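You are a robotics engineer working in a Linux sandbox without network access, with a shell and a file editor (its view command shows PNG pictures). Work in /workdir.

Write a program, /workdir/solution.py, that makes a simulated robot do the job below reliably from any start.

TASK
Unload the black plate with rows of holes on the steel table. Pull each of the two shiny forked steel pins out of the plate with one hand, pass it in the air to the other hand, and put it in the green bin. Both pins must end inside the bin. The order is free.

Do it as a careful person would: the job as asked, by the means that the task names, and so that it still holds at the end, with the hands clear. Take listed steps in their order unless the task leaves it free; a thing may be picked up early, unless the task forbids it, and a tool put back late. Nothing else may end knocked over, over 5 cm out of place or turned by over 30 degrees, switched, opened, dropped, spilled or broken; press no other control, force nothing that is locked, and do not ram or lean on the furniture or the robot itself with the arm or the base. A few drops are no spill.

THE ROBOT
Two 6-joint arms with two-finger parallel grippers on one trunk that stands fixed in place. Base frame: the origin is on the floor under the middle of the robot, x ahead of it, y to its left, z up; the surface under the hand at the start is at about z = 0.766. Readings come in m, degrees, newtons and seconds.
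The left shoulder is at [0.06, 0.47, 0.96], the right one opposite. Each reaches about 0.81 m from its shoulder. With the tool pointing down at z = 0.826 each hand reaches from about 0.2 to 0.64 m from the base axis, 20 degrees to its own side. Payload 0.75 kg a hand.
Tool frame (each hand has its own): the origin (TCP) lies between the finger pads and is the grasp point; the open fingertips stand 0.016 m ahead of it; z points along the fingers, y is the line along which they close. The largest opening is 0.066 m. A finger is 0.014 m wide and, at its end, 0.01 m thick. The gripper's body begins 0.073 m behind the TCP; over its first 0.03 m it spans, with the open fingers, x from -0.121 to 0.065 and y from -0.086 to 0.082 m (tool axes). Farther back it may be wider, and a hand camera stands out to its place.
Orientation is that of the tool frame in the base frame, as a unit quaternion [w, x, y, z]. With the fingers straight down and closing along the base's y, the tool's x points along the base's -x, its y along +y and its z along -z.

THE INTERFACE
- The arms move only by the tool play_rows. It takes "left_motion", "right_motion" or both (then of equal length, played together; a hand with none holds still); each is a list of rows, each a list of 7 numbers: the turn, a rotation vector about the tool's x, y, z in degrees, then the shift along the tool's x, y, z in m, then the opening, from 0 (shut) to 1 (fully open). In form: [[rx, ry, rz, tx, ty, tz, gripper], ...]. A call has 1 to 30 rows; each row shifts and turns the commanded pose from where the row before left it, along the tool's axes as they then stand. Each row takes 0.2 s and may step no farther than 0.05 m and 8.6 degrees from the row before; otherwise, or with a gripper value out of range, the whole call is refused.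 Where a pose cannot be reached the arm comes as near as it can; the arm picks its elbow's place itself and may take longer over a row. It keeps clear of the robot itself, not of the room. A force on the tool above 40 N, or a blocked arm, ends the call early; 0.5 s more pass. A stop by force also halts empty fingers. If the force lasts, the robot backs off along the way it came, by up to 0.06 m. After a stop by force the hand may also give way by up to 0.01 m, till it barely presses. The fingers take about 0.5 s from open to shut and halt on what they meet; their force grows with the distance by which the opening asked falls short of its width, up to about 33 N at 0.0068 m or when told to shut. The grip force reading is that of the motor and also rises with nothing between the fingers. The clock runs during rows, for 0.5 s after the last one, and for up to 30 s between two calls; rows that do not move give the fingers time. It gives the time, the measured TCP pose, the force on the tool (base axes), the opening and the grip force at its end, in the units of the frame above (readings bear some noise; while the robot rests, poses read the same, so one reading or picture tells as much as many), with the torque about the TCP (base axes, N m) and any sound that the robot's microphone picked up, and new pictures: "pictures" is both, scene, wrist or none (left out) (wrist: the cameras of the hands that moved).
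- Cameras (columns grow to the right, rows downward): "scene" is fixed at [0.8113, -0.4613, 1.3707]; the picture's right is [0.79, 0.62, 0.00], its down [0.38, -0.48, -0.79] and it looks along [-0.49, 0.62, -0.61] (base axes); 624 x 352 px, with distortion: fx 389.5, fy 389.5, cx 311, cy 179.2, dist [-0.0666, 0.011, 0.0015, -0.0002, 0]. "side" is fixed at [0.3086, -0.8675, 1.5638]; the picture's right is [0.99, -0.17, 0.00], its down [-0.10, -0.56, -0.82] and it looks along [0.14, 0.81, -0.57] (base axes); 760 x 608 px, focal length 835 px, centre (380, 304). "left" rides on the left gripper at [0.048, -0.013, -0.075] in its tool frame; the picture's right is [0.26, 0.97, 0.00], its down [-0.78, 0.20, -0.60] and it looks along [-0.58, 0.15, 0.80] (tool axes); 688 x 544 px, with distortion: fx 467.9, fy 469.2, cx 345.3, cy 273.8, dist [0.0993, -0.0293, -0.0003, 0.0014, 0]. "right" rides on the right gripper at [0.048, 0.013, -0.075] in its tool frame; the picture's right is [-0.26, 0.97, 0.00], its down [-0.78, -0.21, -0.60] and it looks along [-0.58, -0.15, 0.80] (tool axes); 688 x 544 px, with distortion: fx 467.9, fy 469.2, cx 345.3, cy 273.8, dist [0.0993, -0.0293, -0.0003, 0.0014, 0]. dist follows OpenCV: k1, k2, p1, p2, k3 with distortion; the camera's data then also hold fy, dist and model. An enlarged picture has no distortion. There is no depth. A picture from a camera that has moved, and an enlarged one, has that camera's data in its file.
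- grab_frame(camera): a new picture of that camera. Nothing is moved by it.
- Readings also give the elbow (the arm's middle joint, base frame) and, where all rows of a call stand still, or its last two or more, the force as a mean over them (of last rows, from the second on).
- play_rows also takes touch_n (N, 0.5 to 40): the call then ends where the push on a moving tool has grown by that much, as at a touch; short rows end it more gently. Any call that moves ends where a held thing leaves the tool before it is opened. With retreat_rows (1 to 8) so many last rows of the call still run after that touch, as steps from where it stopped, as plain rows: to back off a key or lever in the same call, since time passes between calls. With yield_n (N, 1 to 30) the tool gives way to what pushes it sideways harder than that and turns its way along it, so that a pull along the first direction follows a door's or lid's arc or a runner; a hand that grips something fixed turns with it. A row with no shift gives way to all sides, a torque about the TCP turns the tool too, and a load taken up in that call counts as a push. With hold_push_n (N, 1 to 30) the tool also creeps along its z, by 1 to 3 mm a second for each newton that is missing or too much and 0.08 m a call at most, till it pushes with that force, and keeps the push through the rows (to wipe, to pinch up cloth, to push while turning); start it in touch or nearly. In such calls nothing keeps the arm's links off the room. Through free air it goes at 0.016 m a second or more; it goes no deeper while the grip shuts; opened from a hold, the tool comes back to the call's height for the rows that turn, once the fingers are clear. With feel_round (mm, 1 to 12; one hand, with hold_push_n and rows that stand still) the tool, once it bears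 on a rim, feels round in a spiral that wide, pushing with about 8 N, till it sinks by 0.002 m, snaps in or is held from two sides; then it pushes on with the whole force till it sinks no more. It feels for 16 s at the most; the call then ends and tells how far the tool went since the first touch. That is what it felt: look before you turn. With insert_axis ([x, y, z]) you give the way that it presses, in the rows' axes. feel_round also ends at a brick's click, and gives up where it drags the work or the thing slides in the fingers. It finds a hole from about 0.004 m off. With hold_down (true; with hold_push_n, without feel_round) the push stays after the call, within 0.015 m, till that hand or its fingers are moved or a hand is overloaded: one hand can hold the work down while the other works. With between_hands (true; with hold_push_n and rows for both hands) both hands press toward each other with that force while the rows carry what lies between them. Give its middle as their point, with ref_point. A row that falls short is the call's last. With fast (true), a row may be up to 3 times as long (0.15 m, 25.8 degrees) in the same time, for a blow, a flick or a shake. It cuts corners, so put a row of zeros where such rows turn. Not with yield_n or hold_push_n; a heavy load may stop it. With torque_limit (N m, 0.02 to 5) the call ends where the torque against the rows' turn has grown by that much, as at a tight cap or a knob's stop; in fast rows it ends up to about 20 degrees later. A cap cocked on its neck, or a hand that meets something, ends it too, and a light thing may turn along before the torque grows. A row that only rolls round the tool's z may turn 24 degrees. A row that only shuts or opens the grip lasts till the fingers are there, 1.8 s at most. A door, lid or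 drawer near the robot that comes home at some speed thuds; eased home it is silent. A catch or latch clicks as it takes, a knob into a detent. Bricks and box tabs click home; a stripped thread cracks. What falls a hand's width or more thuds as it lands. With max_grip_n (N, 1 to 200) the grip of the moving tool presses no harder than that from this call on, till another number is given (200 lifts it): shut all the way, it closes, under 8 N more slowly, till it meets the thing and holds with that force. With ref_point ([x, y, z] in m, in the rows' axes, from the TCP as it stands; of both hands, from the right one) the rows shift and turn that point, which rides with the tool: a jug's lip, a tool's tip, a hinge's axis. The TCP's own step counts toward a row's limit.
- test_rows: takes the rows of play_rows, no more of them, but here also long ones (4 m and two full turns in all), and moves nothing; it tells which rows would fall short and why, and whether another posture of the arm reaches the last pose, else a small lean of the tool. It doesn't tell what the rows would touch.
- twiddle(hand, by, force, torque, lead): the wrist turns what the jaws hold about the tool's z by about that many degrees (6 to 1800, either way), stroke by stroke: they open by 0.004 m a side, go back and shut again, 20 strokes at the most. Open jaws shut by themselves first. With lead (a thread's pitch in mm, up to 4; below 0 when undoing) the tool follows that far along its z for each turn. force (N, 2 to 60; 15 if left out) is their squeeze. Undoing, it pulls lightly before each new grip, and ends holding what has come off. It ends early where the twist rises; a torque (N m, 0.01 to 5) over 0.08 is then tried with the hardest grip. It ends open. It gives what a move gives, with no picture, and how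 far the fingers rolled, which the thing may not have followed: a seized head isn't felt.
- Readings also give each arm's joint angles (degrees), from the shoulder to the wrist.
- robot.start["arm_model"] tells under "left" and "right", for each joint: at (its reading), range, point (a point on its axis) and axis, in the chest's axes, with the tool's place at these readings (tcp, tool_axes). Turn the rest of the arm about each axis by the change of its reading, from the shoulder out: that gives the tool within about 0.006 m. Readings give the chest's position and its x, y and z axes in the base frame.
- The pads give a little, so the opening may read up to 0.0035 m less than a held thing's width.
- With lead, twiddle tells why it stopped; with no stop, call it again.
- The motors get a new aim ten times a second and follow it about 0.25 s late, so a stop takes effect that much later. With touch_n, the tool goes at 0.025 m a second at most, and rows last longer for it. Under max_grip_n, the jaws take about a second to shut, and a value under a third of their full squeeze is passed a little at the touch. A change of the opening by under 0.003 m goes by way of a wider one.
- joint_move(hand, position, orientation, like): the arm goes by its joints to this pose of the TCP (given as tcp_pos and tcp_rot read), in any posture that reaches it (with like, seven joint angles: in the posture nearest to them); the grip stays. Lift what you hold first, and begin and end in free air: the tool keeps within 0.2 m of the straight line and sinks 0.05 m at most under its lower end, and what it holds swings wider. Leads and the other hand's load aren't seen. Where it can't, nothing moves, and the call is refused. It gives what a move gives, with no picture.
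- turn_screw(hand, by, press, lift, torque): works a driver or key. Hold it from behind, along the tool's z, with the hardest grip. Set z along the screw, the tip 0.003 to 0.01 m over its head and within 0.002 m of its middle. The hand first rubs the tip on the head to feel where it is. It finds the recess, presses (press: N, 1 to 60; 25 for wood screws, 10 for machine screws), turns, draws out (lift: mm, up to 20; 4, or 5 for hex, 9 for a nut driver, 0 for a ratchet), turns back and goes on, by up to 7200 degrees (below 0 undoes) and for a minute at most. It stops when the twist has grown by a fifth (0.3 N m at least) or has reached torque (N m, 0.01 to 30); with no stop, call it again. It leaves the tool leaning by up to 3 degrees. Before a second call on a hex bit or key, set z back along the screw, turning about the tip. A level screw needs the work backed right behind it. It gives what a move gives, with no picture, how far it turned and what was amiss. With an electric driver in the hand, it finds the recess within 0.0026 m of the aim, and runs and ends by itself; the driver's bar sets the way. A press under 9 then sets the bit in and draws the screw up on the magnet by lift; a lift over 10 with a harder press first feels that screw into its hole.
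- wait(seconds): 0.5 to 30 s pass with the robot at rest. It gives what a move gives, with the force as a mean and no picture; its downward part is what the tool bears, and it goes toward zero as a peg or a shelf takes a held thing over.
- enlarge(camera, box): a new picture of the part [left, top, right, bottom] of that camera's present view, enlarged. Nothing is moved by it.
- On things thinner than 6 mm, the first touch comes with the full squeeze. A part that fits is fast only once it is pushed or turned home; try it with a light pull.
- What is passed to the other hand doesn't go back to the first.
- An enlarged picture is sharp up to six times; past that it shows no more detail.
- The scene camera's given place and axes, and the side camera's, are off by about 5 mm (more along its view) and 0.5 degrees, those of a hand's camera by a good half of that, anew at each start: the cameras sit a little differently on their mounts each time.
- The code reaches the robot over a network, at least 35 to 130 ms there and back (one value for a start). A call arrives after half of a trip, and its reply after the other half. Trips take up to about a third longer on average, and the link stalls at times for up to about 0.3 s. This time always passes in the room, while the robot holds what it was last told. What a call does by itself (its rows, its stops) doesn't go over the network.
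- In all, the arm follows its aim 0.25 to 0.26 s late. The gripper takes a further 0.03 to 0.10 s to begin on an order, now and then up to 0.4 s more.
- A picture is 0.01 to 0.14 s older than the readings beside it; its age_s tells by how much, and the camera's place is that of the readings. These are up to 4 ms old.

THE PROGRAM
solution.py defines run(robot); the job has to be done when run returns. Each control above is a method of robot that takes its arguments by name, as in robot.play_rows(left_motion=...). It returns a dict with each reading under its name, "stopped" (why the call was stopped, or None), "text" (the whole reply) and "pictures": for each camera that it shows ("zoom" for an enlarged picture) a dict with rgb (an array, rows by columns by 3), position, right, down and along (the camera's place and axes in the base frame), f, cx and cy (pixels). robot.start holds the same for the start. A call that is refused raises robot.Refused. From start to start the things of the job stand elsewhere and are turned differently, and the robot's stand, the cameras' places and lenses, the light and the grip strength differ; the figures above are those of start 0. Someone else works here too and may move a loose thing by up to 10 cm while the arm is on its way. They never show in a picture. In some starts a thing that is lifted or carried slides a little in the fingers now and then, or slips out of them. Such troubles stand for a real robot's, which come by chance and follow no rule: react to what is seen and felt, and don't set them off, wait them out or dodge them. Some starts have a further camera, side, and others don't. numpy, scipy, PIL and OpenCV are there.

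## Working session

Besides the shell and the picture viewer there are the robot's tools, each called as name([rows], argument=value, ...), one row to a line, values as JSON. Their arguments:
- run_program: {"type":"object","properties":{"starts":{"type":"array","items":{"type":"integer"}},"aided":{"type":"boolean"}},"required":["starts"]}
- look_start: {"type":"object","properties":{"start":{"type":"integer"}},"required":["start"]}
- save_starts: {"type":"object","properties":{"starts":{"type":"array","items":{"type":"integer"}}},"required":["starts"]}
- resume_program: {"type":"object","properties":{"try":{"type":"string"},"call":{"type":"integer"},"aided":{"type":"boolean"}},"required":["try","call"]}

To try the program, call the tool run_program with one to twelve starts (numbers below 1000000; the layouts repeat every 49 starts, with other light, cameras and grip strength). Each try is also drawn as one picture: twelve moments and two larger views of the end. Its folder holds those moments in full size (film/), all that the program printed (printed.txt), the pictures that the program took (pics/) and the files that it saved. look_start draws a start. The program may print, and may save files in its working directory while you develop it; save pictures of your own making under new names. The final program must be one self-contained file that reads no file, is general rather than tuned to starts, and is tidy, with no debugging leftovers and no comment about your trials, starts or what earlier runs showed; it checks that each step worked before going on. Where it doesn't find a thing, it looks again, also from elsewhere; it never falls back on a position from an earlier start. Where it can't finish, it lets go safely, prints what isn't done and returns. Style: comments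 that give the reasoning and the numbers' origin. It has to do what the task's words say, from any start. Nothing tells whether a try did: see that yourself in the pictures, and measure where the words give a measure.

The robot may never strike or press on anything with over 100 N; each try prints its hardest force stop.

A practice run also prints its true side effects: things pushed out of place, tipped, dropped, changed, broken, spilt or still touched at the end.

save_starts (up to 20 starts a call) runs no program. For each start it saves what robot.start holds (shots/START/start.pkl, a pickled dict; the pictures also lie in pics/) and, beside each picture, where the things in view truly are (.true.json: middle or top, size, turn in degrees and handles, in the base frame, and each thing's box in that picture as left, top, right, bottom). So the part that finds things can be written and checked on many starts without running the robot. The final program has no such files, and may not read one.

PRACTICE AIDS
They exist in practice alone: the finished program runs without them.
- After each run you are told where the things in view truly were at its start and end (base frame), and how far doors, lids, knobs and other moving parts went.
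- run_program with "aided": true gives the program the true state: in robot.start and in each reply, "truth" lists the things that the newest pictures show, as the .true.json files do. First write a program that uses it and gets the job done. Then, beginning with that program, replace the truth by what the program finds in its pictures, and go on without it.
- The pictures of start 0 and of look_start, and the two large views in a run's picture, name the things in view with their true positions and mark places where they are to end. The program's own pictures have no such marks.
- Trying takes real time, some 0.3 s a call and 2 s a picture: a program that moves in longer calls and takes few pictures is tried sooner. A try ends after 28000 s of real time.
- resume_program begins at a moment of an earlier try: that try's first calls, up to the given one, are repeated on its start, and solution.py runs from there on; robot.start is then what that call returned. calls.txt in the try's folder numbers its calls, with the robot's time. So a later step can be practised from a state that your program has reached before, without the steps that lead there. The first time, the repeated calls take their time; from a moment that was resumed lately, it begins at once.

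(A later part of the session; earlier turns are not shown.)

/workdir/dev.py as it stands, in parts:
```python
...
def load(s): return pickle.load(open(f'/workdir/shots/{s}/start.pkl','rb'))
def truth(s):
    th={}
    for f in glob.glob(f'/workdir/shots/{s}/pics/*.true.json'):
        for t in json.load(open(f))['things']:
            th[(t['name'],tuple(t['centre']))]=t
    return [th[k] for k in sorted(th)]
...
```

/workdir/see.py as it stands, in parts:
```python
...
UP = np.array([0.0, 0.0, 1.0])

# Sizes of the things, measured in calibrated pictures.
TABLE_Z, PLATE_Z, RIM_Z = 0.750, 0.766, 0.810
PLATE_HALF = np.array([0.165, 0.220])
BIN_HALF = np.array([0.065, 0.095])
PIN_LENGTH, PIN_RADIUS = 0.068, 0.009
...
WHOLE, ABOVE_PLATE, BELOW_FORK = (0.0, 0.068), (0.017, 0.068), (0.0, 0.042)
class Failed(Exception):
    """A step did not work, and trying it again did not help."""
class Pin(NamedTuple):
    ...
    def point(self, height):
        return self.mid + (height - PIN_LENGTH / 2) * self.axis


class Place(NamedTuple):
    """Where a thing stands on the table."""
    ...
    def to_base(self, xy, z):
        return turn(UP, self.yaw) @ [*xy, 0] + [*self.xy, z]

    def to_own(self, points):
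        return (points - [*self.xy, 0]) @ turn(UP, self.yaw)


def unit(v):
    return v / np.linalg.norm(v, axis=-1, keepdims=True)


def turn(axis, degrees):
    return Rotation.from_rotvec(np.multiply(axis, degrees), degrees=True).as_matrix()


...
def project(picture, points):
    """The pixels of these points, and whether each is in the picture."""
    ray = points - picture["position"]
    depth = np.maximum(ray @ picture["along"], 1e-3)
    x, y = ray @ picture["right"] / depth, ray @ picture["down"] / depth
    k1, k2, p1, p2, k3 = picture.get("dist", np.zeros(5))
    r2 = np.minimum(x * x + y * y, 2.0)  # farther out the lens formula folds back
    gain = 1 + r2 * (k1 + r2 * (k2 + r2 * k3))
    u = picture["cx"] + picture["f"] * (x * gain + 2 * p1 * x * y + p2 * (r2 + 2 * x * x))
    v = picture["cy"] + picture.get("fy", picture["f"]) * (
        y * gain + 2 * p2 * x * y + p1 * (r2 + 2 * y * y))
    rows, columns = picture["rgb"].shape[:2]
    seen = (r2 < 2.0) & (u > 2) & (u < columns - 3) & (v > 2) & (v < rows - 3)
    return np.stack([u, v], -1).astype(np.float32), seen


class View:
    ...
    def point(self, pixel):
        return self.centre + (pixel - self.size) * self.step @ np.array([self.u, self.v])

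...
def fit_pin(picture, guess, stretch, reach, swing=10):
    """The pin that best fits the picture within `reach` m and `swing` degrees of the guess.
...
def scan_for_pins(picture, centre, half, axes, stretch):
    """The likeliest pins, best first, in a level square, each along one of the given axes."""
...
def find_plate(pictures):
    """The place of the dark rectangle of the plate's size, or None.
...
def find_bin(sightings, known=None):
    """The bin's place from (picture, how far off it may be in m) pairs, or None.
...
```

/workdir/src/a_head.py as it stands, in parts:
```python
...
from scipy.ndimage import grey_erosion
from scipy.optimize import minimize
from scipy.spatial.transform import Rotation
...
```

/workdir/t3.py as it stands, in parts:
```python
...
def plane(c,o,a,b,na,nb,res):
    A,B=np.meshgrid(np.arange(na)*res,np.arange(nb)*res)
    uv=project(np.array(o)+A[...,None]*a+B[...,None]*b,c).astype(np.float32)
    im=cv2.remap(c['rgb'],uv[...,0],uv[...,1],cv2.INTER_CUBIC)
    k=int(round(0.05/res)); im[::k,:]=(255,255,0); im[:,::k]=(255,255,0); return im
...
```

View /workdir/tmp/m.png

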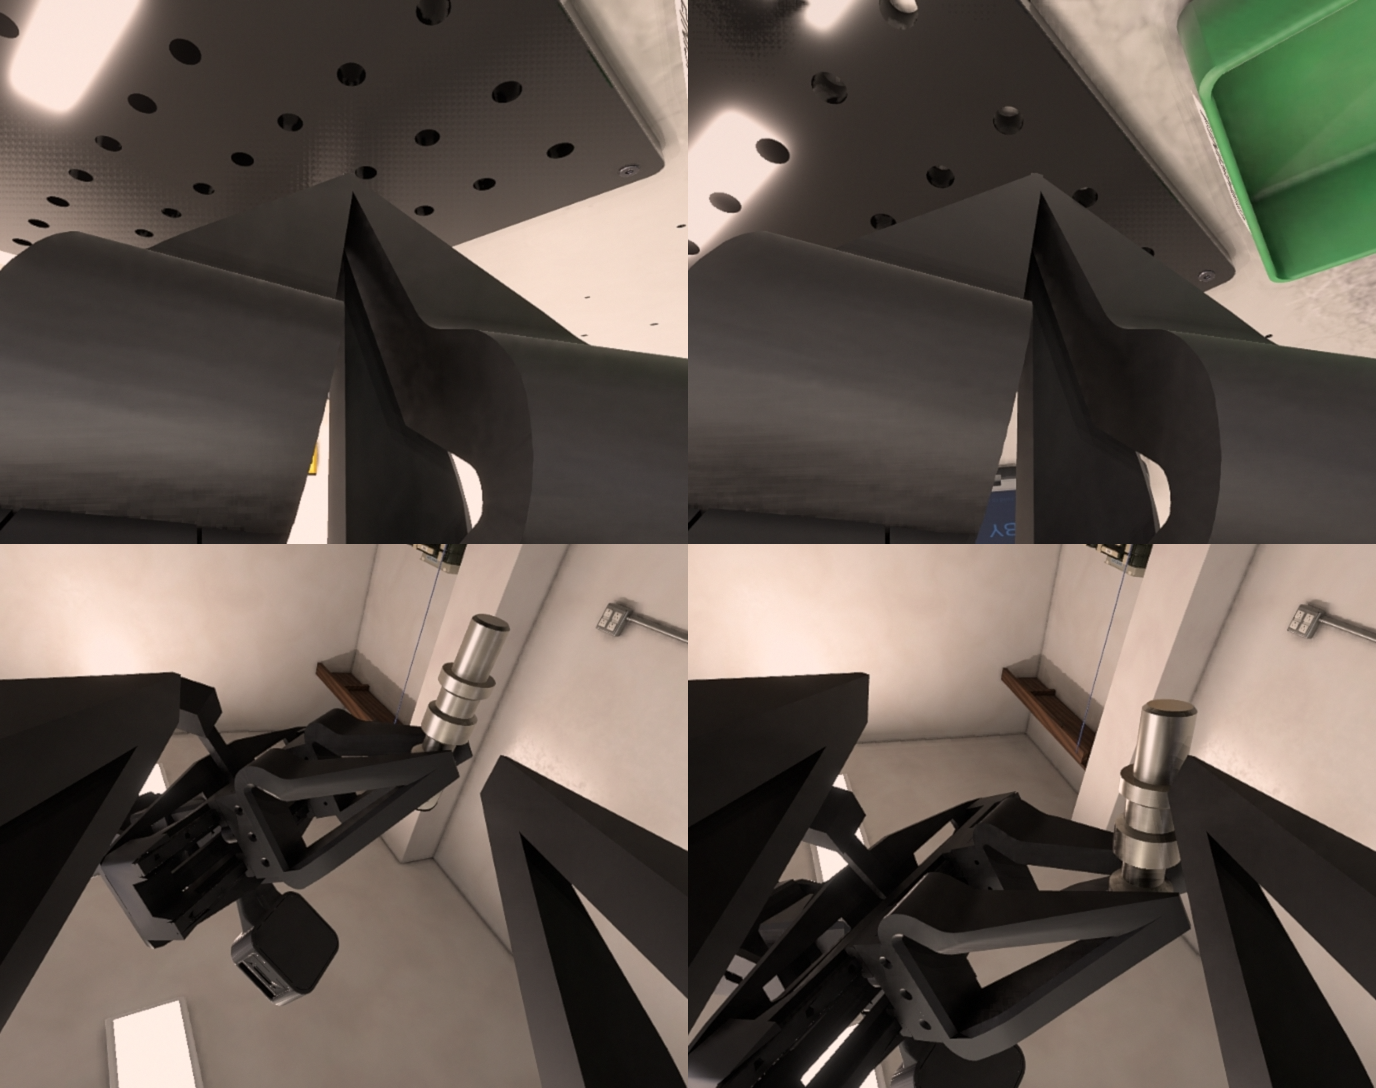

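```bash
cd /workdir; cat > src/c_arm.py <<'E'


# ---------------------------------------------------------------- moving
#
# A pose is six numbers: the TCP's x, y and z, then three turns away from pointing straight
# down. Tilt swings the fingers outward in the arm's own plane, lean swings them sideways, and
# roll turns the hand about them. Most functions also take many poses, one to a row.

UPPER_ARM, FOREARM, HAND = 0.3057, 0.300, 0.1997  # between the joints of the arm model
LOWEST_UPPER_ARM = 8.8  # its elevation at the end of the shoulder joint's range
FULL_GAP = 0.066
# Balls (x, y, z, radius in the tool's axes) that wrap the hand: the fingers' rail, the block
# on its back, the camera, and the wrist. Then those of one finger, from its gripping face.
HAND_BALLS = np.array([
    (0, -0.06, -0.098, 0.028), (0, 0, -0.098, 0.028), (0, 0.06, -0.098, 0.028),
    (-0.05, 0, -0.1, 0.025), (-0.095, 0, -0.1, 0.032), (0.047, 0, -0.085, 0.02),
    (0, 0, -0.15, 0.04), (0, 0, -HAND, 0.04)])
FINGER_BALLS = np.array([
    (0, 0.005, 0.009, 0.007), (0, 0.011, -0.02, 0.012), (0, 0.018, -0.05, 0.018)])


class Blocked(Failed):
    """A move ended early."""


class Dropped(Failed):
    """The pin has left the fingers."""


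def shifted(pose, shift):
    return pose + np.r_[shift, 0, 0, 0]


def grid(*values):
    return np.array(list(product(*values)), float)


class Arm:
    def __init__(self, robot, side, readings):
        self.robot, self.side, self.readings = robot, side, readings
        self.shoulder = np.add(readings["chest position"], readings["arm_model"][side]["point"][1])
        self.aim = self.pose  # rows count from the commanded pose, so it is kept track of
        self.opening = FULL_GAP
        self.pin = None  # the pin that it holds, in the tool's axes

    @property
    def pose(self):
        pos = np.array(self.readings[f"{self.side}_tcp_pos"])
        axes = Rotation.from_quat(np.roll(self.readings[f"{self.side}_tcp_rot"], -1)).as_matrix()
        angles = Rotation.from_matrix(self.upright(pos).T @ axes).as_euler("YXZ", degrees=True)
        return np.r_[pos, angles * [-1, 1, 1]]

    @property
    def gap(self):
        return self.readings[f"{self.side}_finger_gap"]

    def upright(self, pos):
        """The tool's axes when it points down and closes square to the arm's plane."""
        offset = pos - self.shoulder
        bearing = np.degrees(np.arctan2(offset[..., 1:2], offset[..., :1]))
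        return turn(UP, bearing) * [-1, 1, -1]

    def axes(self, pose):
        swing = Rotation.from_euler("YXZ", pose[..., 3:] * [-1, 1, 1], degrees=True)
        return self.upright(pose[..., :3]) @ swing.as_matrix()

    def held_pin(self):
        axes = self.axes(self.pose)
        return Pin(self.pose[:3] + axes @ self.pin.mid, axes @ self.pin.axis)

    def note_held(self, pin):
        """Remember how this pin sits in the fingers, which centre it and square it up."""
        axes = self.axes(self.pose) * [1, 0, 1]
        self.pin = Pin((pin.mid - self.pose[:3]) @ axes, unit(pin.axis @ axes))

    def joints(self, poses):
        """The wrist, the elbow, and the reach to spare (1 is ample, 0 is none) at each pose."""
        wrist = poses[:, :3] - HAND * self.axes(poses)[:, :, 2]
        offset = wrist - self.shoulder
        span = np.linalg.norm(offset, axis=1, keepdims=True)
        cosine = (UPPER_ARM ** 2 + span ** 2 - FOREARM ** 2) / (2 * UPPER_ARM * span)
        rise = np.arcsin(offset[:, 2:] / span) + np.arccos(np.minimum(cosine, 1))
        outward = unit(offset * [1, 1, 0])
        elbow = self.shoulder + UPPER_ARM * (np.cos(rise) * outward + np.sin(rise) * UP)
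        spare = np.minimum((UPPER_ARM + FOREARM - span) / 0.015,
                           (np.degrees(rise) - LOWEST_UPPER_ARM) / 3)
        return wrist, elbow, spare[:, 0]

    def move(self, *poses, speed=0.15):
        """Go through these poses on straight lines, and come to rest at the last."""
        rows = []
        for pose in poses:
            # A row lasts 0.2 s and may turn 8.6 degrees; 7 keeps clear of that limit.
            fine = Rotation.from_matrix(self.axes(np.linspace(self.aim, pose, 21)))
            swing = 20 * np.degrees((fine[1:] * fine[:-1].inv()).magnitude().max())
            count = int(max(np.linalg.norm((pose - self.aim)[:3]) / (0.2 * speed), swing / 7)) + 1
            way = np.linspace(self.aim, pose, count + 1)
            axes = Rotation.from_matrix(self.axes(way))
            back = axes[:-1].inv()
            rows += np.c_[(back * axes[1:]).as_rotvec(degrees=True),
                          back.apply(np.diff(way[:, :3], axis=0))].tolist()
            self.aim = pose
        self.play(rows + [[0.0] * 6] * 2)

    def set_gap(self, gap):
        self.opening = gap
        if gap > 0:
            self.pin = None
        self.play([[0.0] * 6])

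    def play(self, rows):
        rows = [row + [self.opening / FULL_GAP] for row in rows]
        for first in range(0, len(rows), 30):
            reply = self.robot.play_rows(**{f"{self.side}_motion": rows[first:first + 30]})
            self.readings.update(reply)
            if reply["stopped"]:
                self.aim = self.pose
            self.check_hold()
            if reply["stopped"]:
                raise Blocked(f"the {self.side} arm was stopped: {reply['stopped']}")

    def holds(self):
        # The pin is 11 to 18 mm thick, and up to 3.5 mm of that sinks into the pads.
        return 0.006 < self.gap < 0.026

    def check_hold(self):
        if self.pin is not None and not self.holds():
            self.pin = None
            raise Dropped(f"the pin slipped out of the {self.side} hand")

    def look(self):
        return self.robot.grab_frame(camera=self.side)["pictures"][self.side]
E
cat > src/d_job.py <<'E'


# ---------------------------------------------------------------- the job

# The bench buffer overhangs the bin's side of the table. It and the plate are both bolted down,
# so it is laid out in the plate's axes, as measured in the pictures: its axle's x and z, the
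# (from y, to y, radius) of spindle, wheel, boss and motor, and the corners of its base.
BUFFER_AXLE = np.array([0.087, 1.003])
BUFFER_PARTS = [(0.327, 0.52, 0.016), (0.375, 0.415, 0.076), (0.51, 0.57, 0.04), (0.56, 1.2, 0.09)]
BUFFER_BASE = np.array([(-0.205, 0.495, TABLE_Z), (0.325, 1.2, 0.81)])

# The hands meet where both reach with ease, high enough for a level hand to clear the bin.
MEETING = np.array([0.39, -0.03, 0.90])
PARK = {"left": np.array([0.24, 0.22, 1.0, 0, 0, 0]), "right": np.array([0.24, -0.24, 1.0, 0, 0, 0])}
# Between the level and the downward hand, the wrist passes through straight, where it cannot
# lean. So the left hand turns down here first, and leans only on the way on to the bin.
TURNED_DOWN = np.array([0.36, 0.0, 0.895, 10, 0, 0])
HOVER_Z = 0.875  # the fingertips clear the rim by 2 cm even when the arm sags
FORK_GRIP, FLANGE_GRIP = 0.057, 0.018  # heights on the pin that keep the two hands' fingers apart
CLEAR_VIEW = np.array([-0.07, 0, 0.17])  # in the tool's axes: seen, and not behind a finger
SURE = 0.36  # pins match 0.4 to 0.75 of their outline, clutter about 0.3
LYING = [turn(UP, heading)[:, 0] for heading in range(0, 360, 10)]


def outside(excess):
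    """The distance to a box or drum, from how far a point lies beyond each of its bounds."""
    return np.linalg.norm(np.maximum(excess, 0), axis=-1) + np.minimum(excess.max(-1), 0)


class Job:
    def __init__(self, robot):
        self.robot, readings = robot, dict(robot.start)
        self.left, self.right = Arm(robot, "left", readings), Arm(robot, "right", readings)
        self.plate = self.bin = None
        self.done = 0

    # ---- choosing poses

    def ease(self, arm, poses, gap=FULL_GAP, pin=None):
        """How safe each pose is: 1 with all margins kept, 0 at a touch or at the end of reach."""
        finger = FINGER_BALLS + [0, gap / 2, 0, 0]
        low = [finger, finger * [1, -1, 1, 1]]  # these may come down to the table
        if pin is not None:
            low.append([[*pin.point(height), PIN_RADIUS] for height in (0.009, 0.034, 0.059)])
        balls = np.vstack([HAND_BALLS, *low])
        wrist, elbow, spare = arm.joints(poses)
        hand = poses[:, None, :3] + balls[:, :3] @ arm.axes(poses).transpose(0, 2, 1)
        centres = np.hstack([hand, np.linspace(wrist, elbow, 6, axis=1)[:, 1:]])
        radii = np.r_[balls[:, 3], [0.035] * 5]

        def margin(distance, wanted):
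            return (distance - radii[:distance.shape[1]]).min(1) / wanted

        # The buffer gets the widest margin, since it is only known from the fixed cameras.
        own = self.plate.to_own(centres)
        off_axle = np.linalg.norm(own[..., ::2] - BUFFER_AXLE, axis=2)
        margins = [margin(outside(np.dstack([y0 - own[..., 1], own[..., 1] - y1, off_axle - r])), 0.055)
                   for y0, y1, r in BUFFER_PARTS]
        margins.append(margin(outside(np.maximum(BUFFER_BASE[0] - own, own - BUFFER_BASE[1])), 0.03))
        margins.append(margin(hand[:, :len(HAND_BALLS), 2] - PLATE_Z, 0.015))
        if self.bin is not None:
            wall = np.abs(self.beyond_walls(centres))
            margins.append(margin(outside(np.dstack([wall, centres[..., 2] - RIM_Z])), 0.028))
        return np.minimum(np.min([spare, *margins], 0), 1)

    def beyond_walls(self, points):
        """How far points lie outside the bin, seen from above; below 0 inside it."""
        return outside(np.abs(self.bin.to_own(points)[..., :2]) - BIN_HALF)

    def ease_of_way(self, arm, start, poses):
        gap = arm.gap
        return np.min([self.ease(arm, start + share * (poses - start), gap, arm.pin)
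                       for share in (0.5, 0.75, 1)], 0)

    def look_at(self, arm, spot):
        """A picture of this spot from a safe pose of the open hand, or None if there is none."""
        poses = grid(*spot[:, None], range(0, 41, 10), [0], range(-60, 61, 20))
        views = []
        for distance in (1, 1.3, 1.6):
            views.append(poses - np.c_[arm.axes(poses) @ CLEAR_VIEW * distance, 0 * poses[:, 3:]])
        views = np.vstack(views)
        ease = self.ease_of_way(arm, arm.aim, views)
        ease[views[:, 2] < HOVER_Z + 0.01] = 0
        cost = np.linalg.norm(views[:, :3] - spot, axis=1) + np.abs(views[:, 3:]) @ [1e-3, 0, 3e-4]
        best = np.argmax(ease - cost)
        if ease[best] < 0.5:
            return None
        arm.move(views[best])
        return arm.look()

    def grip_pose(self, arm, pin, height, tilts):
        """The pose that grips the pin at this height with its foot toward the tool's x.

        Earlier tilts are preferred. At the end of its reach, the arm grips with the fingertips.
        """
        poses = grid(*pin.point(height)[:, None], tilts, [0], [0])
        own = pin.axis @ arm.axes(poses)
        poses[:, 5] = np.degrees(np.arctan2(-own[:, 1], -own[:, 0]))
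        short = np.repeat([0, 0.003, 0.006], len(poses))
        cost = np.tile(np.linspace(0, 0.1, len(poses)), 3) + 80 * short
        poses = np.tile(poses, (3, 1))
        poses[:, :3] -= short[:, None] * arm.axes(poses)[:, :, 2]
        return poses[np.argmax(self.ease(arm, poses, arm.opening) - cost)]

    def drop_pose(self):
        """Where the left hand lets go: low in the bin, and as clear of everything as can be."""
        arm = self.left
        poses = grid(np.linspace(-0.03, 0.03, 5), np.linspace(-0.06, 0.06, 7), (0.788, 0.803, 0.818),
                     range(-10, 51, 12), range(-30, 31, 15), range(-90, 91, 30))
        cost = (np.linalg.norm(poses[:, :2], axis=1) + 8 * (poses[:, 2] - TABLE_Z)
                + np.abs(poses[:, 3:]) @ [2e-3, 3e-3, 3e-4])
        poses[:, :2] = poses[:, :2] @ turn(UP, self.bin.yaw)[:2, :2].T + self.bin.xy
        ends = poses[:, None, :3] + np.array([arm.pin.point(0), arm.pin.point(PIN_LENGTH)]) @ (
            arm.axes(poses).transpose(0, 2, 1))
        hovers = np.c_[poses[:, :2], np.full(len(poses), HOVER_Z), poses[:, 3:]]
        ease = np.min([self.ease(arm, poses, 0.035, arm.pin), self.ease_of_way(arm, TURNED_DOWN, hovers),
                       -self.beyond_walls(ends).max(1) / 0.03], 0)
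        best = np.argmax(ease - cost)
        if ease[best] < 0.2:
            raise Failed("the left hand cannot get into the bin safely")
        return poses[best], hovers[best]

    # ---- finding

    def fixed_pictures(self):
        names = [name for name in ("scene", "side") if name in self.robot.start["pictures"]]
        return [self.robot.grab_frame(camera=name)["pictures"][name] for name in names]

    def locate_bin(self, hand_picture=None):
        """Renew the bin's place, as the left hand must aim for it; tell how far that moved it."""
        # The hand may truly be 2 cm from where the fixed cameras would put it. Its own camera
        # is off only by its 4 degrees over the distance.
        sightings = [(picture, 0.02) for picture in self.fixed_pictures()]
        if hand_picture is not None:
            sightings.append((hand_picture, 0.003 + 0.05 * (hand_picture["position"][2] - RIM_Z)))
        before, self.bin = self.bin, find_bin(sightings, self.bin) or self.bin
        return np.inf if before is None else np.linalg.norm(self.bin.xy - before.xy)

    def survey(self):
        for arm in (self.left, self.right):
            arm.move(shifted(arm.aim, [-0.06, 0, 0]), PARK[arm.side])  # first away from the buffer
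        self.plate = find_plate(self.fixed_pictures())[1]
        self.locate_bin()
        self.locate_bin(self.look_at(self.left, np.r_[self.bin.xy, PLATE_Z]))
        self.left.move(PARK["left"])

    def seated_pin(self):
        """The nearest pin that stands in the plate."""
        for spot in grid((0.06, -0.08), (0, 0.14, -0.14)):
            spot = self.plate.to_base(spot, TABLE_Z + PIN_LENGTH / 2)
            picture = self.look_at(self.right, spot)
            if picture is None:
                continue
            pins = [pin for pin in scan_for_pins(picture, spot, 0.24, [UP], ABOVE_PLATE)
                    if pin.score > SURE + 0.06 and abs(pin.mid[2] - spot[2]) < 0.03
                    and outside(np.abs(self.plate.to_own(pin.mid)[:2]) - PLATE_HALF) < 0.02]
            if pins:
                return min(pins, key=lambda pin: np.linalg.norm(pin.mid - self.right.shoulder))
        raise Failed("no pin was found in the plate")

    # ---- handling

    def grip(self, arm, pin, height, tilts, slope, stretch, reach):
        """Close in on a pin, looking after each leg, and shut the fingers on it.

        Friction holds the arm back by up to 2 cm, but by the same on legs that go the same way.
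        So each leg aims beyond its goal by the last one's lag, and a miss is mended by backing
        off and coming in again.
        """
        lag, last = np.zeros(3), np.inf
        for distance in (0.1, 0.045, 0, 0.035, 0, 0.035, 0):
            goal = self.grip_pose(arm, pin, height, tilts)
            way = arm.axes(np.r_[goal[:3], 90 - slope, 0, 0])[:, 2]
            target = shifted(goal, lag - distance * way)
            if last == np.inf:
                arm.move(shifted(target, 0.03 * (UP - way)), target)
            else:
                arm.move(target, speed=0.07)
            if distance < last:
                lag = (arm.aim - arm.pose)[:3]
            last = distance
            pin = fit_pin(arm.look(), pin, stretch, reach)
            if pin.score < SURE:
                raise Failed(f"the {arm.side} hand lost sight of the pin")
            reach = 0.016
            miss = np.linalg.norm((self.grip_pose(arm, pin, height, tilts) - arm.pose)[:3])
            if miss < 0.005:
                break
        if miss > 0.01:
            raise Failed(f"the {arm.side} hand did not get round the pin")
        arm.set_gap(0)
        if not arm.holds():
            raise Failed(f"the {arm.side} hand shut beside the pin")
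        arm.note_held(pin)

    def pull(self):
        arm = self.right
        arm.set_gap(FULL_GAP)
        pin = self.seated_pin()
        arm.set_gap(0.05)
        self.grip(arm, pin, FORK_GRIP, range(45, 67, 3), 25, ABOVE_PLATE, 0.025)
        # Slowly while the shank is in its hole, then till the foot clears the bin and the other pin.
        arm.move(shifted(arm.aim, 0.045 * UP), speed=0.04)
        arm.move(shifted(arm.aim, 0.06 * UP), speed=0.08)

    def pass_over(self):
        giver, taker = self.right, self.left
        x, _, z = giver.pin.axis
        pose = np.r_[MEETING, np.degrees(np.arctan2(-x, -z)), 0, 0]
        giver.move(shifted(pose, -giver.axes(pose) @ giver.pin.point(FLANGE_GRIP)), speed=0.1)
        seen = fit_pin(giver.look(), giver.held_pin(), WHOLE, 0.012, 20)
        if seen.score > SURE:
            giver.note_held(seen)
        self.grip(taker, giver.held_pin(), FLANGE_GRIP, [80], 0, BELOW_FORK, 0.055)
        giver.set_gap(0.05)
        giver.move(shifted(giver.aim, -0.08 * giver.axes(giver.aim)[:, 2]), PARK["right"])
        taker.check_hold()

    def put_in_bin(self):
        arm = self.left
        arm.move(TURNED_DOWN, speed=0.1)
        self.locate_bin()
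        for _ in range(5):
            drop, hover = self.drop_pose()
            arm.move(hover, speed=0.1)
            picture = arm.look()
            if self.locate_bin({**picture, "rgb": picture["rgb"][:250]}) < 0.012:
                break
        else:
            raise Failed("the bin's place did not settle")
        drop, hover = self.drop_pose()
        arm.move(hover, drop, speed=0.07)
        arm.look()
        arm.set_gap(0.035)
        arm.move(hover, speed=0.08)
        arm.set_gap(FULL_GAP)
        arm.look()
        arm.move(PARK["left"])


def run(robot):
    job = Job(robot)
    try:
        job.survey()
        while job.done < 2:
            job.pull()
            job.pass_over()
            job.put_in_bin()
            job.done += 1
    except Failed as failure:
        print(f"Not done: {2 - job.done} of the two pins did not get into the bin, as {failure}.")
E
cat > src/z_debug.py <<'E'


# ================================================================ DEBUG (development only)
import time as _time, pickle as _pickle
np.set_printoptions(precision=3, suppress=True, linewidth=220)
_LOG = []; _STATE = {"n": 0, "truth": []}
def _p(*a):
    _LOG.append(" ".join(str(x) for x in a))
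class _Spy:
    def __init__(s, robot): s._r = robot; s.start = robot.start; s.Refused = robot.Refused
    def __getattr__(s, name):
        f = getattr(s._r, name)
        def call(**k):
            r = f(**k); _STATE["n"] += 1
            if r.get("truth"): _STATE["truth"] = r["truth"]
            if "clock" in r:
                h = k.get("hand") or ("left" if "left_motion" in k else "right")
                _p(f"#{_STATE['n']} {name} {h[0]} t{r['clock']} {np.array(r[h+'_tcp_pos'])} gap {r[h+'_finger_gap']} F {np.round(r[h+'_wrist_force']).astype(int)} q {np.round(r[h+'_joint angles']).astype(int)[[0,1,3,4,5,6]]}", r["stopped"] or "")
                if r["stopped"] or "sound" in r["text"] or "hear" in r["text"]: _p("   TEXT", [l for l in r["text"].split("\n") if not l.startswith(("left_", "right_", "chest", "clock"))])
            else:
                tr = [(t["name"][:7], t["centre"], t.get("yaw"), t.get("tilt")) for t in r.get("truth") or [] if t["name"].endswith((" pin", " bin"))]
                _p(f"#{_STATE['n']} {name} {k}", tr)
            return r
        return call
def _wrap(owner, name, show):
    f = owner[name] if isinstance(owner, dict) else getattr(owner, name)
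    def g(*a, **k):
        depth = _STATE.get("depth", 0); _STATE["depth"] = depth + (name == "scan_for_pins"); t = _time.time()
        try: r = f(*a, **k)
        finally: _STATE["depth"] = depth
        if not depth:
            text = show(r, *a)
            if text: _p(f"   {name} {text} [{_time.time()-t:.1f}s]")
        return r
    owner.__setitem__(name, g) if isinstance(owner, dict) else setattr(owner, name, g)
_FITS = []
def _fit(r, pic, g, stretch, *a):
    _FITS.append((_STATE["n"], tuple(map(np.array, r)), tuple(map(np.array, g)), stretch, a))
    return f"{r.score:.2f} {r.mid} ax {r.axis} moved {np.round((r.mid-g.mid)*1000).astype(int)}"
_wrap(globals(), "fit_pin", _fit)
_wrap(globals(), "scan_for_pins", lambda r, *a: str([(round(float(p.score), 2), np.round(p.mid, 3).tolist(), np.round(p.axis, 1).tolist()) for p in r]))
_wrap(globals(), "find_bin", lambda r, s, *a: f"{len(s)} {r}")
_wrap(globals(), "find_plate", lambda r, *a: str(r))
_wrap(Job, "drop_pose", lambda r, j: f"{r[0]} ease {j.ease(j.left, r[0][None], 0.035, j.left.pin)} {j.ease(j.left, r[1][None], 0.018, j.left.pin)}")
_wrap(Job, "grip_pose", lambda r, j, arm, *a: "" if np.linalg.norm((r - arm.pose)[:3]) > 0.02 else f"{r} miss {np.round((r-arm.pose)[:3]*1000,1)} ease {j.ease(arm, r[None], arm.opening)}")
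_wrap(Arm, "note_held", lambda r, arm, pin: f"{arm.side} {arm.pin.mid} {arm.pin.axis}")
def _init(self, *a):
    _p("!! raise", type(self).__name__, *a); Exception.__init__(self, *a)
Failed.__init__ = _init
_run = run
def run(robot):
    if _NO_SIDE: robot.start["pictures"].pop("side", None)
    try: _run(_Spy(robot))
    finally:
        open("debug.txt", "w").write("\n".join(_LOG) + "\n"); _pickle.dump(_FITS, open("fits.pkl", "wb"))
        print("calls", _STATE["n"], [l[:90] for l in _LOG if l.startswith("!!")][:8])
E
cat > build.sh <<'E'
#!/bin/bash
# build.sh [final|debug|noside]
cd /workdir
cat src/a_head.py <(echo; echo) src/b_see.py src/c_arm.py src/d_job.py > see.py
cp see.py solution.py
if [ "$1" != final ]; then cat src/z_debug.py >> solution.py; echo "_NO_SIDE = $([ "$1" = noside ] && echo True || echo False)" >> solution.py; fi
python3 -c "import solution" && wc -l see.py
E
chmod +x build.sh; ./build.sh debug
cat > t6.py <<'E'
from dev import load,truth; from see import *; import time
np.set_printoptions(precision=3,suppress=True,linewidth=200)
class R: pass
for s in range(49):
    d=load(s);T=truth(s); r=R(); r.start=d
    pins=sorted([t['centre'] for t in T if t['name'].endswith(' pin')],key=lambda c:c[1]); b=[t for t in T if t['name'].endswith(' bin')][0]
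    off=np.array(pins[0][:2])-[0.555,-0.18]
    if off[1]>0.1: off[1]-=0.185
    j=Job(r); j.plate=Place(np.array([0.448,-0.18])+off,0); j.bin=Place(np.array(b['centre'][:2]),b['yaw'])
    ax=np.array([-np.sin(np.radians(80)),0,-np.cos(np.radians(80))]); j.left.pin=Pin(ax*0.016,ax)
    d['left_finger_gap']=0.018; j.left.readings['left_finger_gap']=0.018
    t=time.time()
    try: dr,ho=j.drop_pose(); e=(j.ease(j.left,dr[None],0.035,j.left.pin)[0],j.ease_of_way(j.left,TURNED_DOWN,ho[None])[0])
    except Failed as f: dr=f;e=0
    g=j.grip_pose(j.right,Pin(np.r_[np.array([0.555,0.005])+off,0.784],UP),FORK_GRIP,range(45,67,3))
    print(s,b['centre'][:2],b['yaw'],dr,np.round(e,2),round(time.time()-t,1),g,j.ease(j.right,g[None],0.05))
E
python3 t6.py
```

```text
739 see.py
0 [0.525, 0.162] -9.0 [  0.537   0.14    0.788  14.    -30.     60.   ] [0.28 0.24] 3.6 [ 0.555  0.005  0.807 45.     0.    -0.   ] [0.899]
1 [0.388, 0.145] 0.0 [  0.373   0.125   0.788  14.      0.    -30.   ] [0.91 0.88] 3.8 [ 0.555  0.005  0.807 45.     0.    -0.   ] [1.]
2 [0.385, 0.084] 90.0 [  0.365   0.099   0.788 -10.      0.     60.   ] [1.   0.99] 3.4 [ 0.555 -0.045  0.807 45.     0.    -0.   ] [1.]
3 [0.502, 0.171] -69.0 [  0.489   0.15    0.803   2.    -30.     90.   ] [0.43 0.42] 3.6 [ 0.555  0.005  0.807 45.     0.    -0.   ] [1.]
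4 [0.326, 0.199] 179.0 [0.326 0.179 0.788 2.    0.    0.   ] [1. 1.] 3.3 [ 0.555  0.005  0.807 45.     0.    -0.   ] [1.]
5 [0.352, 0.246] -172.0 [ 0.355  0.226  0.788  2.     0.    90.   ] [0.93 1.  ] 3.5 [ 0.555  0.055  0.807 45.     0.    -0.   ] [1.]
6 [0.459, 0.184] -90.0 [  0.439   0.184   0.818 -10.    -30.     90.   ] [0.95 0.98] 3.4 [ 0.555  0.055  0.807 45.     0.    -0.   ] [1.]
7 [0.351, 0.137] -59.0 [0.343 0.15  0.788 2.    0.    0.   ] [1. 1.] 3.2 [ 0.605 -0.045  0.807 45.     0.    -0.   ] [1.]
8 [0.284, 0.21] -15.0 [  0.27    0.214   0.788   2.      0.    -30.   ] [1. 1.] 3.5 [ 0.555  0.005  0.807 45.     0.    -0.   ] [1.]
9 [0.377, 0.202] -93.0 [0.337 0.204 0.788 2.    0.    0.   ] [0.83 0.87] 3.2 [ 0.555  0.005  0.807 45.     0.    -0.   ] [1.]
10 [0.329, 0.176] -167.0 [0.329 0.176 0.788 2.    0.    0.   ] [0.91 1.  ] 3.4 [ 0.555  0.005  0.807 45.     0.    -0.   ] [1.]
11 [0.345, 0.15] 114.0 [0.321 0.156 0.788 2.    0.    0.   ] [1. 1.] 3.4 [ 0.555  0.005  0.807 45.     0.    -0.   ] [1.]
12 [0.467, 0.176] 133.0 [  0.452   0.162   0.803  14.    -30.     60.   ] [0.6  0.64] 3.6 [ 0.555  0.005  0.807 45.     0.    -0.   ] [1.]
13 [0.312, 0.203] -62.0 [  0.312   0.203   0.788   2.      0.    -30.   ] [1. 1.] 3.5 [ 0.555  0.055  0.807 45.     0.    -0.   ] [1.]
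14 [0.414, 0.208] 103.0 [ 0.414  0.208  0.788  2.     0.    90.   ] [0.98 1.  ] 3.5 [ 0.601  0.051  0.81  63.     0.    -0.   ] [0.971]
15 [0.325, 0.191] -14.0 [  0.306   0.175   0.788  14.      0.    -30.   ] [1. 1.] 3.3 [ 0.555  0.005  0.807 45.     0.    -0.   ] [1.]
16 [0.437, 0.188] 28.0 [  0.428   0.206   0.803  14.    -30.     90.   ] [0.6  0.61] 3.3 [ 0.555  0.005  0.807 45.     0.    -0.   ] [1.]
17 [0.448, 0.193] 87.0 [  0.429   0.209   0.788 -10.    -15.     60.   ] [1.   0.91] 3.2 [ 0.601  0.051  0.81  63.     0.    -0.   ] [0.986]
18 [0.376, 0.214] -70.0 [  0.357   0.207   0.803   2.    -15.     90.   ] [1. 1.] 3.2 [ 0.555  0.005  0.807 45.     0.    -0.   ] [1.]
19 [0.358, 0.192] 28.0 [  0.371   0.199   0.788  14.    -15.     90.   ] [1. 1.] 3.2 [ 0.555  0.005  0.807 45.     0.    -0.   ] [1.]
20 [0.367, 0.27] 174.0 [  0.365   0.25    0.803   2.    -15.     90.   ] [0.96 0.99] 3.3 [ 0.555  0.055  0.807 45.     0.    -0.   ] [1.]
21 [0.361, 0.072] -101.0 [ 0.364  0.087  0.788  2.     0.    60.   ] [1. 1.] 3.4 [ 0.555 -0.045  0.807 45.     0.    -0.   ] [1.]
22 [0.385, 0.154] 146.0 [  0.373   0.162   0.788 -10.    -15.    -30.   ] [0.94 0.87] 3.5 [ 0.555  0.005  0.807 45.     0.    -0.   ] [1.]
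23 [0.378, 0.207] -76.0 [  0.359   0.202   0.803   2.    -15.     90.   ] [1. 1.] 3.3 [ 0.555  0.005  0.807 45.     0.    -0.   ] [1.]
24 [0.488, 0.188] -135.0 [  0.506   0.149   0.803   2.    -30.     60.   ] [0.31 0.29] 3.4 [ 0.555  0.005  0.807 45.     0.    -0.   ] [1.]
25 [0.497, 0.201] -163.0 [  0.503   0.182   0.788   2.    -30.    -30.   ] [0.37 0.36] 2.8 [ 0.555  0.055  0.807 45.     0.    -0.   ] [0.906]
26 [0.487, 0.124] -14.0 [  0.477   0.085   0.788   2.    -15.     90.   ] [0.36 0.36] 3.3 [ 0.555 -0.045  0.807 45.     0.    -0.   ] [1.]
27 [0.352, 0.144] 113.0 [  0.346   0.158   0.788   2.    -15.      0.   ] [1.   0.97] 3.5 [ 0.555 -0.045  0.807 45.     0.    -0.   ] [1.]
28 [0.349, 0.236] -11.0 [  0.334   0.239   0.788   2.      0.    -30.   ] [1. 1.] 3.6 [ 0.601  0.051  0.81  63.     0.    -0.   ] [0.976]
29 [0.393, 0.249] 88.0 [  0.373   0.25    0.803   2.    -30.     90.   ] [0.83 0.86] 3.3 [ 0.555  0.005  0.807 45.     0.    -0.   ] [1.]
30 [0.316, 0.177] 89.0 [ 0.316  0.192  0.788  2.     0.    30.   ] [1. 1.] 3.3 [ 0.555  0.055  0.807 45.     0.    -0.   ] [1.]
31 [0.373, 0.204] -83.0 [ 0.353  0.202  0.788  2.     0.    90.   ] [0.98 0.84] 3.4 [ 0.555  0.005  0.807 45.     0.    -0.   ] [1.]
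32 [0.3, 0.243] 27.0 [ 0.3    0.243  0.788  2.     0.    60.   ] [1. 1.] 3.3 [ 0.555  0.055  0.807 45.     0.    -0.   ] [1.]
33 [0.397, 0.151] 53.0 [  0.39    0.175   0.803   2.    -30.     90.   ] [1.   0.93] 3.3 [ 0.555 -0.045  0.807 45.     0.    -0.   ] [1.]
34 [0.314, 0.115] -75.0 [ 0.31   0.129  0.788  2.     0.    30.   ] [1. 1.] 2.8 [ 0.555 -0.045  0.807 45.     0.    -0.   ] [1.]
35 [0.606, 0.234] 143.0 the left hand cannot get into the bin safely 0 2.9 [ 0.601  0.051  0.81  63.     0.    -0.   ] [0.989]
36 [0.361, 0.265] -87.0 [ 0.341  0.264  0.788  2.     0.    90.   ] [0.89 0.88] 3.3 [ 0.555  0.055  0.807 45.     0.    -0.   ] [1.]
37 [0.405, 0.193] 91.0 [  0.385   0.208   0.788 -10.    -15.     60.   ] [0.96 0.98] 3.3 [ 0.555  0.055  0.807 45.     0.    -0.   ] [1.]
38 [0.356, 0.202] 89.0 [ 0.336  0.202  0.788  2.     0.    90.   ] [0.95 1.  ] 2.6 [ 0.555  0.005  0.807 45.     0.    -0.   ] [1.]
39 [0.402, 0.166] -117.0 [  0.391   0.188   0.803   2.    -30.     90.   ] [0.93 1.  ] 2.6 [ 0.555  0.005  0.807 45.     0.    -0.   ] [1.]
40 [0.367, 0.249] -91.0 [  0.347   0.249   0.788   2.    -15.     90.   ] [0.83 1.  ] 2.4 [ 0.555  0.005  0.807 45.     0.    -0.   ] [1.]
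41 [0.334, 0.19] -71.0 [ 0.31   0.198  0.788  2.     0.    30.   ] [1. 1.] 2.6 [ 0.555  0.005  0.807 45.     0.    -0.   ] [1.]
42 [0.343, 0.088] -115.0 [ 0.349  0.102  0.788  2.     0.    60.   ] [1. 1.] 2.5 [ 0.555 -0.045  0.807 45.     0.    -0.   ] [1.]
43 [0.368, 0.271] -100.0 [  0.351   0.289   0.788   2.    -15.     90.   ] [0.91 0.89] 2.6 [ 0.555  0.055  0.807 45.     0.    -0.   ] [1.]
44 [0.405, 0.063] -95.0 [  0.406   0.078   0.788   2.    -15.     60.   ] [1.   0.94] 2.6 [ 0.555 -0.045  0.807 45.     0.    -0.   ] [0.772]
45 [0.388, 0.212] -92.0 [ 0.368  0.213  0.788  2.     0.    90.   ] [0.87 0.9 ] 2.5 [ 0.555  0.055  0.807 45.     0.    -0.   ] [1.]
46 [0.411, 0.209] 60.0 [  0.401   0.232   0.818  14.    -30.     90.   ] [1. 1.] 2.6 [ 0.555  0.055  0.807 45.     0.    -0.   ] [1.]
47 [0.357, 0.192] -77.0 [ 0.338  0.188  0.803 26.     0.     0.   ] [1. 1.] 2.4 [ 0.555 -0.045  0.807 45.     0.    -0.   ] [1.]
48 [0.4, 0.211] -5.0 [  0.398   0.191   0.818  14.    -30.      0.   ] [0.9  0.93] 2.9 [ 0.555  0.005  0.807 45.     0.    -0.   ] [1.]
```

```bash
cd /workdir; python3 - <<'E'
import re
p='src/d_job.py'; s=open(p).read()
a=s.index('    def drop_pose(self):'); b=s.index('    # ---- finding')
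s=s[:a]+'''    def drop_pose(self, start):
        """Where the left hand lets go: low in the bin, and as clear of everything as can be."""
        arm = self.left
        ends = np.array([arm.pin.point(0), arm.pin.point(PIN_LENGTH)])

        def placed(own):
            return np.c_[own[:, :2] @ turn(UP, self.bin.yaw)[:2, :2].T + self.bin.xy, own[:, 2:]]

        def ease(poses):
            tips = poses[:, None, :3] + ends @ arm.axes(poses).transpose(0, 2, 1)
            return np.min([self.ease(arm, poses, RELEASE_GAP, arm.pin),
                           self.ease_of_way(arm, start, hovering(poses)),
                           -self.beyond_walls(tips).max(1) / 0.03], 0)

        def cost(own):
            # Of equally safe poses, the lower one with the smaller turn of the wrist is better.
            poses = placed(own.T)
            return 6 * poses[:, 2] + np.abs(poses - start)[:, 3:] @ [1e-3, 1e-3, 4e-4] - ease(poses)

        bounds = [*np.outer(BIN_HALF, [-1, 1]), (0.788, 0.83), (-20, 40), (-50, 50), (-120, 120)]
        best = differential_evolution(cost, bounds, popsize=30, maxiter=60, tol=0, seed=0,
                                      polish=False, updating="deferred", vectorized=True)
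        pose = placed(best.x[None])
        if ease(pose) < 0.2:
            raise Failed("the left hand cannot get into the bin safely")
        return pose[0]

'''+s[b:]
s=s.replace('''class Job:''','''def hovering(pose):
    return np.where(np.arange(6) == 2, HOVER_Z, pose)


class Job:''')
s=s.replace("CLEAR_VIEW =","RELEASE_GAP = 0.035\nCLEAR_VIEW =")
a=s.index('    def put_in_bin(self):'); b=s.index('def run(robot)')
s=s[:a]+'''    def put_in_bin(self):
        arm = self.left
        arm.move(TURNED_DOWN, speed=0.1)
        self.locate_bin()
        for _ in range(5):
            drop, planned = self.drop_pose(arm.aim), self.bin
            arm.move(hovering(drop), speed=0.1)
            picture = arm.look()
            if self.locate_bin({**picture, "rgb": picture["rgb"][:250]}) < 0.025:
                break
        else:
            raise Failed("the bin's place did not settle")
        drop[:2] += self.bin.xy - planned.xy
        arm.move(hovering(drop), drop, speed=0.07)
        arm.look()
        arm.set_gap(RELEASE_GAP)
        arm.move(hovering(drop), speed=0.08)
        arm.set_gap(FULL_GAP)
        arm.look()
        arm.move(TURNED_DOWN, PARK["left"])


'''+s[b:]
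open(p,'w').write(s)
p='src/a_head.py'; s=open(p).read(); s=s.replace('import minimize','import differential_evolution, minimize'); open(p,'w').write(s)
p='src/z_debug.py'; s=open(p).read()
s=s.replace('''lambda r, j: f"{r[0]} ease {j.ease(j.left, r[0][None], 0.035, j.left.pin)} {j.ease(j.left, r[1][None], 0.018, j.left.pin)}")''','''lambda r, j, st: f"{r} ease {j.ease(j.left, r[None], 0.035, j.left.pin)} {j.ease_of_way(j.left, st, hovering(r)[None])}")''')
s+='''_look = Arm.look
def _look2(self):
    r = _look(self)
    if self.pin is not None:
        m = self.held_pin().mid
        t = [np.array(t["centre"]) for t in _STATE["truth"] if t["name"].endswith(" pin")]
        if t: _p("   held", m, "true-read mm", np.round(min((c - m for c in t), key=np.linalg.norm) * 1000).astype(int))
    return r
Arm.look = _look2
'''
open(p,'w').write(s)
E
./build.sh debug
sed -i 's/try: dr,ho=j.drop_pose();/try: dr=j.drop_pose(TURNED_DOWN); ho=hovering(dr);/; s/for s in range(49)/for s in (0,1,3,4,6,9,12,16,20,24,25,26,29,35,48)/; s/,g,j.ease(j.right,g\[None\],0.05))/)/' t6.py; python3 t6.py
```

```text
753 see.py
0 [0.525, 0.162] -9.0 [  0.53    0.133   0.829   3.476 -48.717  46.539] [0.83 0.84] 2.3
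1 [0.388, 0.145] 0.0 [  0.378   0.115   0.788  11.245  -3.365 -29.722] [0.99 0.99] 1.9
3 [0.502, 0.171] -69.0 [  0.476   0.149   0.83    1.091 -49.273  90.057] [0.97 0.96] 1.5
4 [0.326, 0.199] 179.0 [ 0.326  0.193  0.788 10.095  2.873  0.103] [1. 1.] 1.6
6 [0.459, 0.184] -90.0 [  0.429   0.185   0.813  31.451 -23.199 -17.53 ] [1. 1.] 1.7
9 [0.377, 0.202] -93.0 [  0.366   0.206   0.791  19.542 -12.21    6.761] [1. 1.] 1.5
12 [0.467, 0.176] 133.0 [  0.452   0.153   0.821   8.282 -49.697  91.922] [1. 1.] 1.5
16 [0.437, 0.188] 28.0 [  0.403   0.211   0.829  39.184 -44.795 -43.315] [1. 1.] 1.5
20 [0.367, 0.27] 174.0 [  0.354   0.244   0.809  37.446  -6.889 -19.411] [1. 1.] 1.6
24 [0.488, 0.188] -135.0 [  0.501   0.159   0.83  -12.019 -49.84   52.63 ] [0.79 0.79] 1.9
25 [0.497, 0.201] -163.0 [  0.507   0.165   0.826  20.143 -48.077 110.249] [1. 1.] 1.7
26 [0.487, 0.124] -14.0 [  0.454   0.099   0.83   34.249 -39.085 -22.786] [0.94 0.95] 1.7
29 [0.393, 0.249] 88.0 [ 0.359  0.244  0.814 34.711 -4.366 -0.59 ] [1. 1.] 1.6
35 [0.606, 0.234] 143.0 [  0.564   0.212   0.828  -0.527 -49.715  60.445] [0.67 0.66] 1.5
48 [0.4, 0.211] -5.0 [  0.387   0.184   0.819  10.108 -25.395 -11.06 ] [1. 1.] 1.5
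```

run_program(starts=[1,0,14], aided=true)

```text
start 1: the program ran to its end; ended at 180 s after 89 calls; force stops 0; side effects: none; picture: runs/008_start1/film.png
truly, at the start (base frame, m): burred steel pin middle [0.555, 0.005, 0.784], turned -80.0 degrees; green parts bin middle [0.388, 0.145, 0.78], turned 0.0 degrees; burred steel pin middle [0.555, -0.18, 0.784], turned -65.0 degrees
truly, at the end (base frame, m): burred steel pin middle [0.38, 0.103, 0.763], turned 91.0 degrees; green parts bin middle [0.388, 0.145, 0.78], turned 0.0 degrees; burred steel pin middle [0.374, 0.224, 0.763], turned -89.0 degrees; cream regulator knob middle [0.23, 0.461, 0.785], turned to 135.0 degrees (shut 0.0, open 270.0); black air knob middle [0.241, 0.518, 0.783], turned to 0.0 degrees (shut 0.0, open 90.0); blue bench buffer middle [0.538, 0.5, 0.94], slid to 0.0 (shut 0.0, open 0.018); bolt middle [0.618, 0.18, 0.759], turned -90.0 degrees
truly, parts that move: cream regulator knob turns from 0 (shut) to 270 (open) degrees: 135 at the start, 135 to 135 on the way, 135 at the end; black air knob turns from 0 (shut) to 90 (open) degrees: 0 at the start, 0 to 0 on the way, 0 at the end; blue bench buffer slides from 0 (shut) to 18 (open) mm: 0 at the start, 0 to 0 on the way, 0 at the end; buffer switch turns from 0 (shut) to 45 (open) degrees: 0 at the start, 0 to 0 on the way, 0 at the end; buffer wheel spindle turns from 0 (shut) to 360 (open) degrees: -0 at the start, -0 to -0 on the way, -0 at the end
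calls 89 []

start 0: the program ran to its end; ended at 198 s after 97 calls; force stops 0; side effects: none; picture: runs/008_start0/film.png
truly, at the start (base frame, m): burred steel pin middle [0.555, 0.005, 0.784], turned -80.0 degrees; green parts bin middle [0.525, 0.162, 0.78], turned -9.0 degrees; burred steel pin middle [0.555, -0.18, 0.784], turned -65.0 degrees; blue bench buffer middle [0.538, 0.5, 0.94], slid to 0.0 (shut 0.0, open 0.018); cream regulator knob middle [0.23, 0.461, 0.785], turned to 135.0 degrees (shut 0.0, open 270.0); bolt middle [0.695, 0.18, 0.759], turned -90.0 degrees; buffer switch middle [0.641, 0.49, 0.878], turned to 0.0 degrees (shut 0.0, open 45.0); buffer wheel spindle middle [0.535, 0.58, 1.003], turned to -0.0 degrees (shut 0.0, open 360.0)
truly, at the end (base frame, m): burred steel pin middle [0.505, 0.107, 0.763], turned 120.0 degrees; green parts bin middle [0.528, 0.162, 0.78], turned -7.0 degrees; burred steel pin middle [0.563, 0.104, 0.763], turned -7.0 degrees; cream regulator knob middle [0.23, 0.461, 0.785], turned to 135.0 degrees (shut 0.0, open 270.0); black air knob middle [0.241, 0.518, 0.783], turned to 0.0 degrees (shut 0.0, open 90.0); blue bench buffer middle [0.538, 0.5, 0.94], slid to 0.0 (shut 0.0, open 0.018)
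truly, parts that move: blue bench buffer slides from 0 (shut) to 18 (open) mm: 0 at the start, 0 to 0 on the way, 0 at the end; cream regulator knob turns from 0 (shut) to 270 (open) degrees: 135 at the start, 135 to 135 on the way, 135 at the end; buffer switch turns from 0 (shut) to 45 (open) degrees: 0 at the start, 0 to 0 on the way, 0 at the end; buffer wheel spindle turns from 0 (shut) to 360 (open) degrees: -0 at the start, -0 to -0 on the way, -0 at the end; black air knob turns from 0 (shut) to 90 (open) degrees: 0 at the start, 0 to 0 on the way, 0 at the end
calls 97 []

start 14: the program ran to its end; ended at 183 s after 89 calls; force stops 0; side effects: none; picture: runs/008_start14/film.png
truly, at the start (base frame, m): burred steel pin middle [0.605, 0.055, 0.784], turned -80.0 degrees; green parts bin middle [0.414, 0.208, 0.78], turned 103.0 degrees; burred steel pin middle [0.605, -0.13, 0.784], turned -65.0 degrees; bolt middle [0.6, 0.168, 0.759], turned -90.0 degrees; cream regulator knob middle [0.279, 0.511, 0.785], turned to 135.0 degrees (shut 0.0, open 270.0)
truly, at the end (base frame, m): burred steel pin middle [0.401, 0.19, 0.763], turned 17.0 degrees; green parts bin middle [0.414, 0.208, 0.78], turned 103.0 degrees; burred steel pin middle [0.425, 0.23, 0.763], turned -112.0 degrees; cream regulator knob middle [0.279, 0.511, 0.785], turned to 135.0 degrees (shut 0.0, open 270.0); black air knob middle [0.291, 0.568, 0.783], turned to 0.0 degrees (shut 0.0, open 90.0); bolt middle [0.6, 0.168, 0.759], turned -90.0 degrees
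truly, parts that move: cream regulator knob turns from 0 (shut) to 270 (open) degrees: 135 at the start, 135 to 135 on the way, 135 at the end; black air knob turns from 0 (shut) to 90 (open) degrees: 0 at the start, 0 to 0 on the way, 0 at the end; blue bench buffer slides from 0 (shut) to 18 (open) mm: 0 at the start, 0 to 0 on the way, 0 at the end; buffer wheel spindle turns from 0 (shut) to 360 (open) degrees: -0 at the start, -0 to -0 on the way, -0 at the end
calls 89 []
```

```bash
cd /workdir; ls runs
```

```text
004_start0
005_start0
006_start0
008_start0
008_start1
008_start14
```

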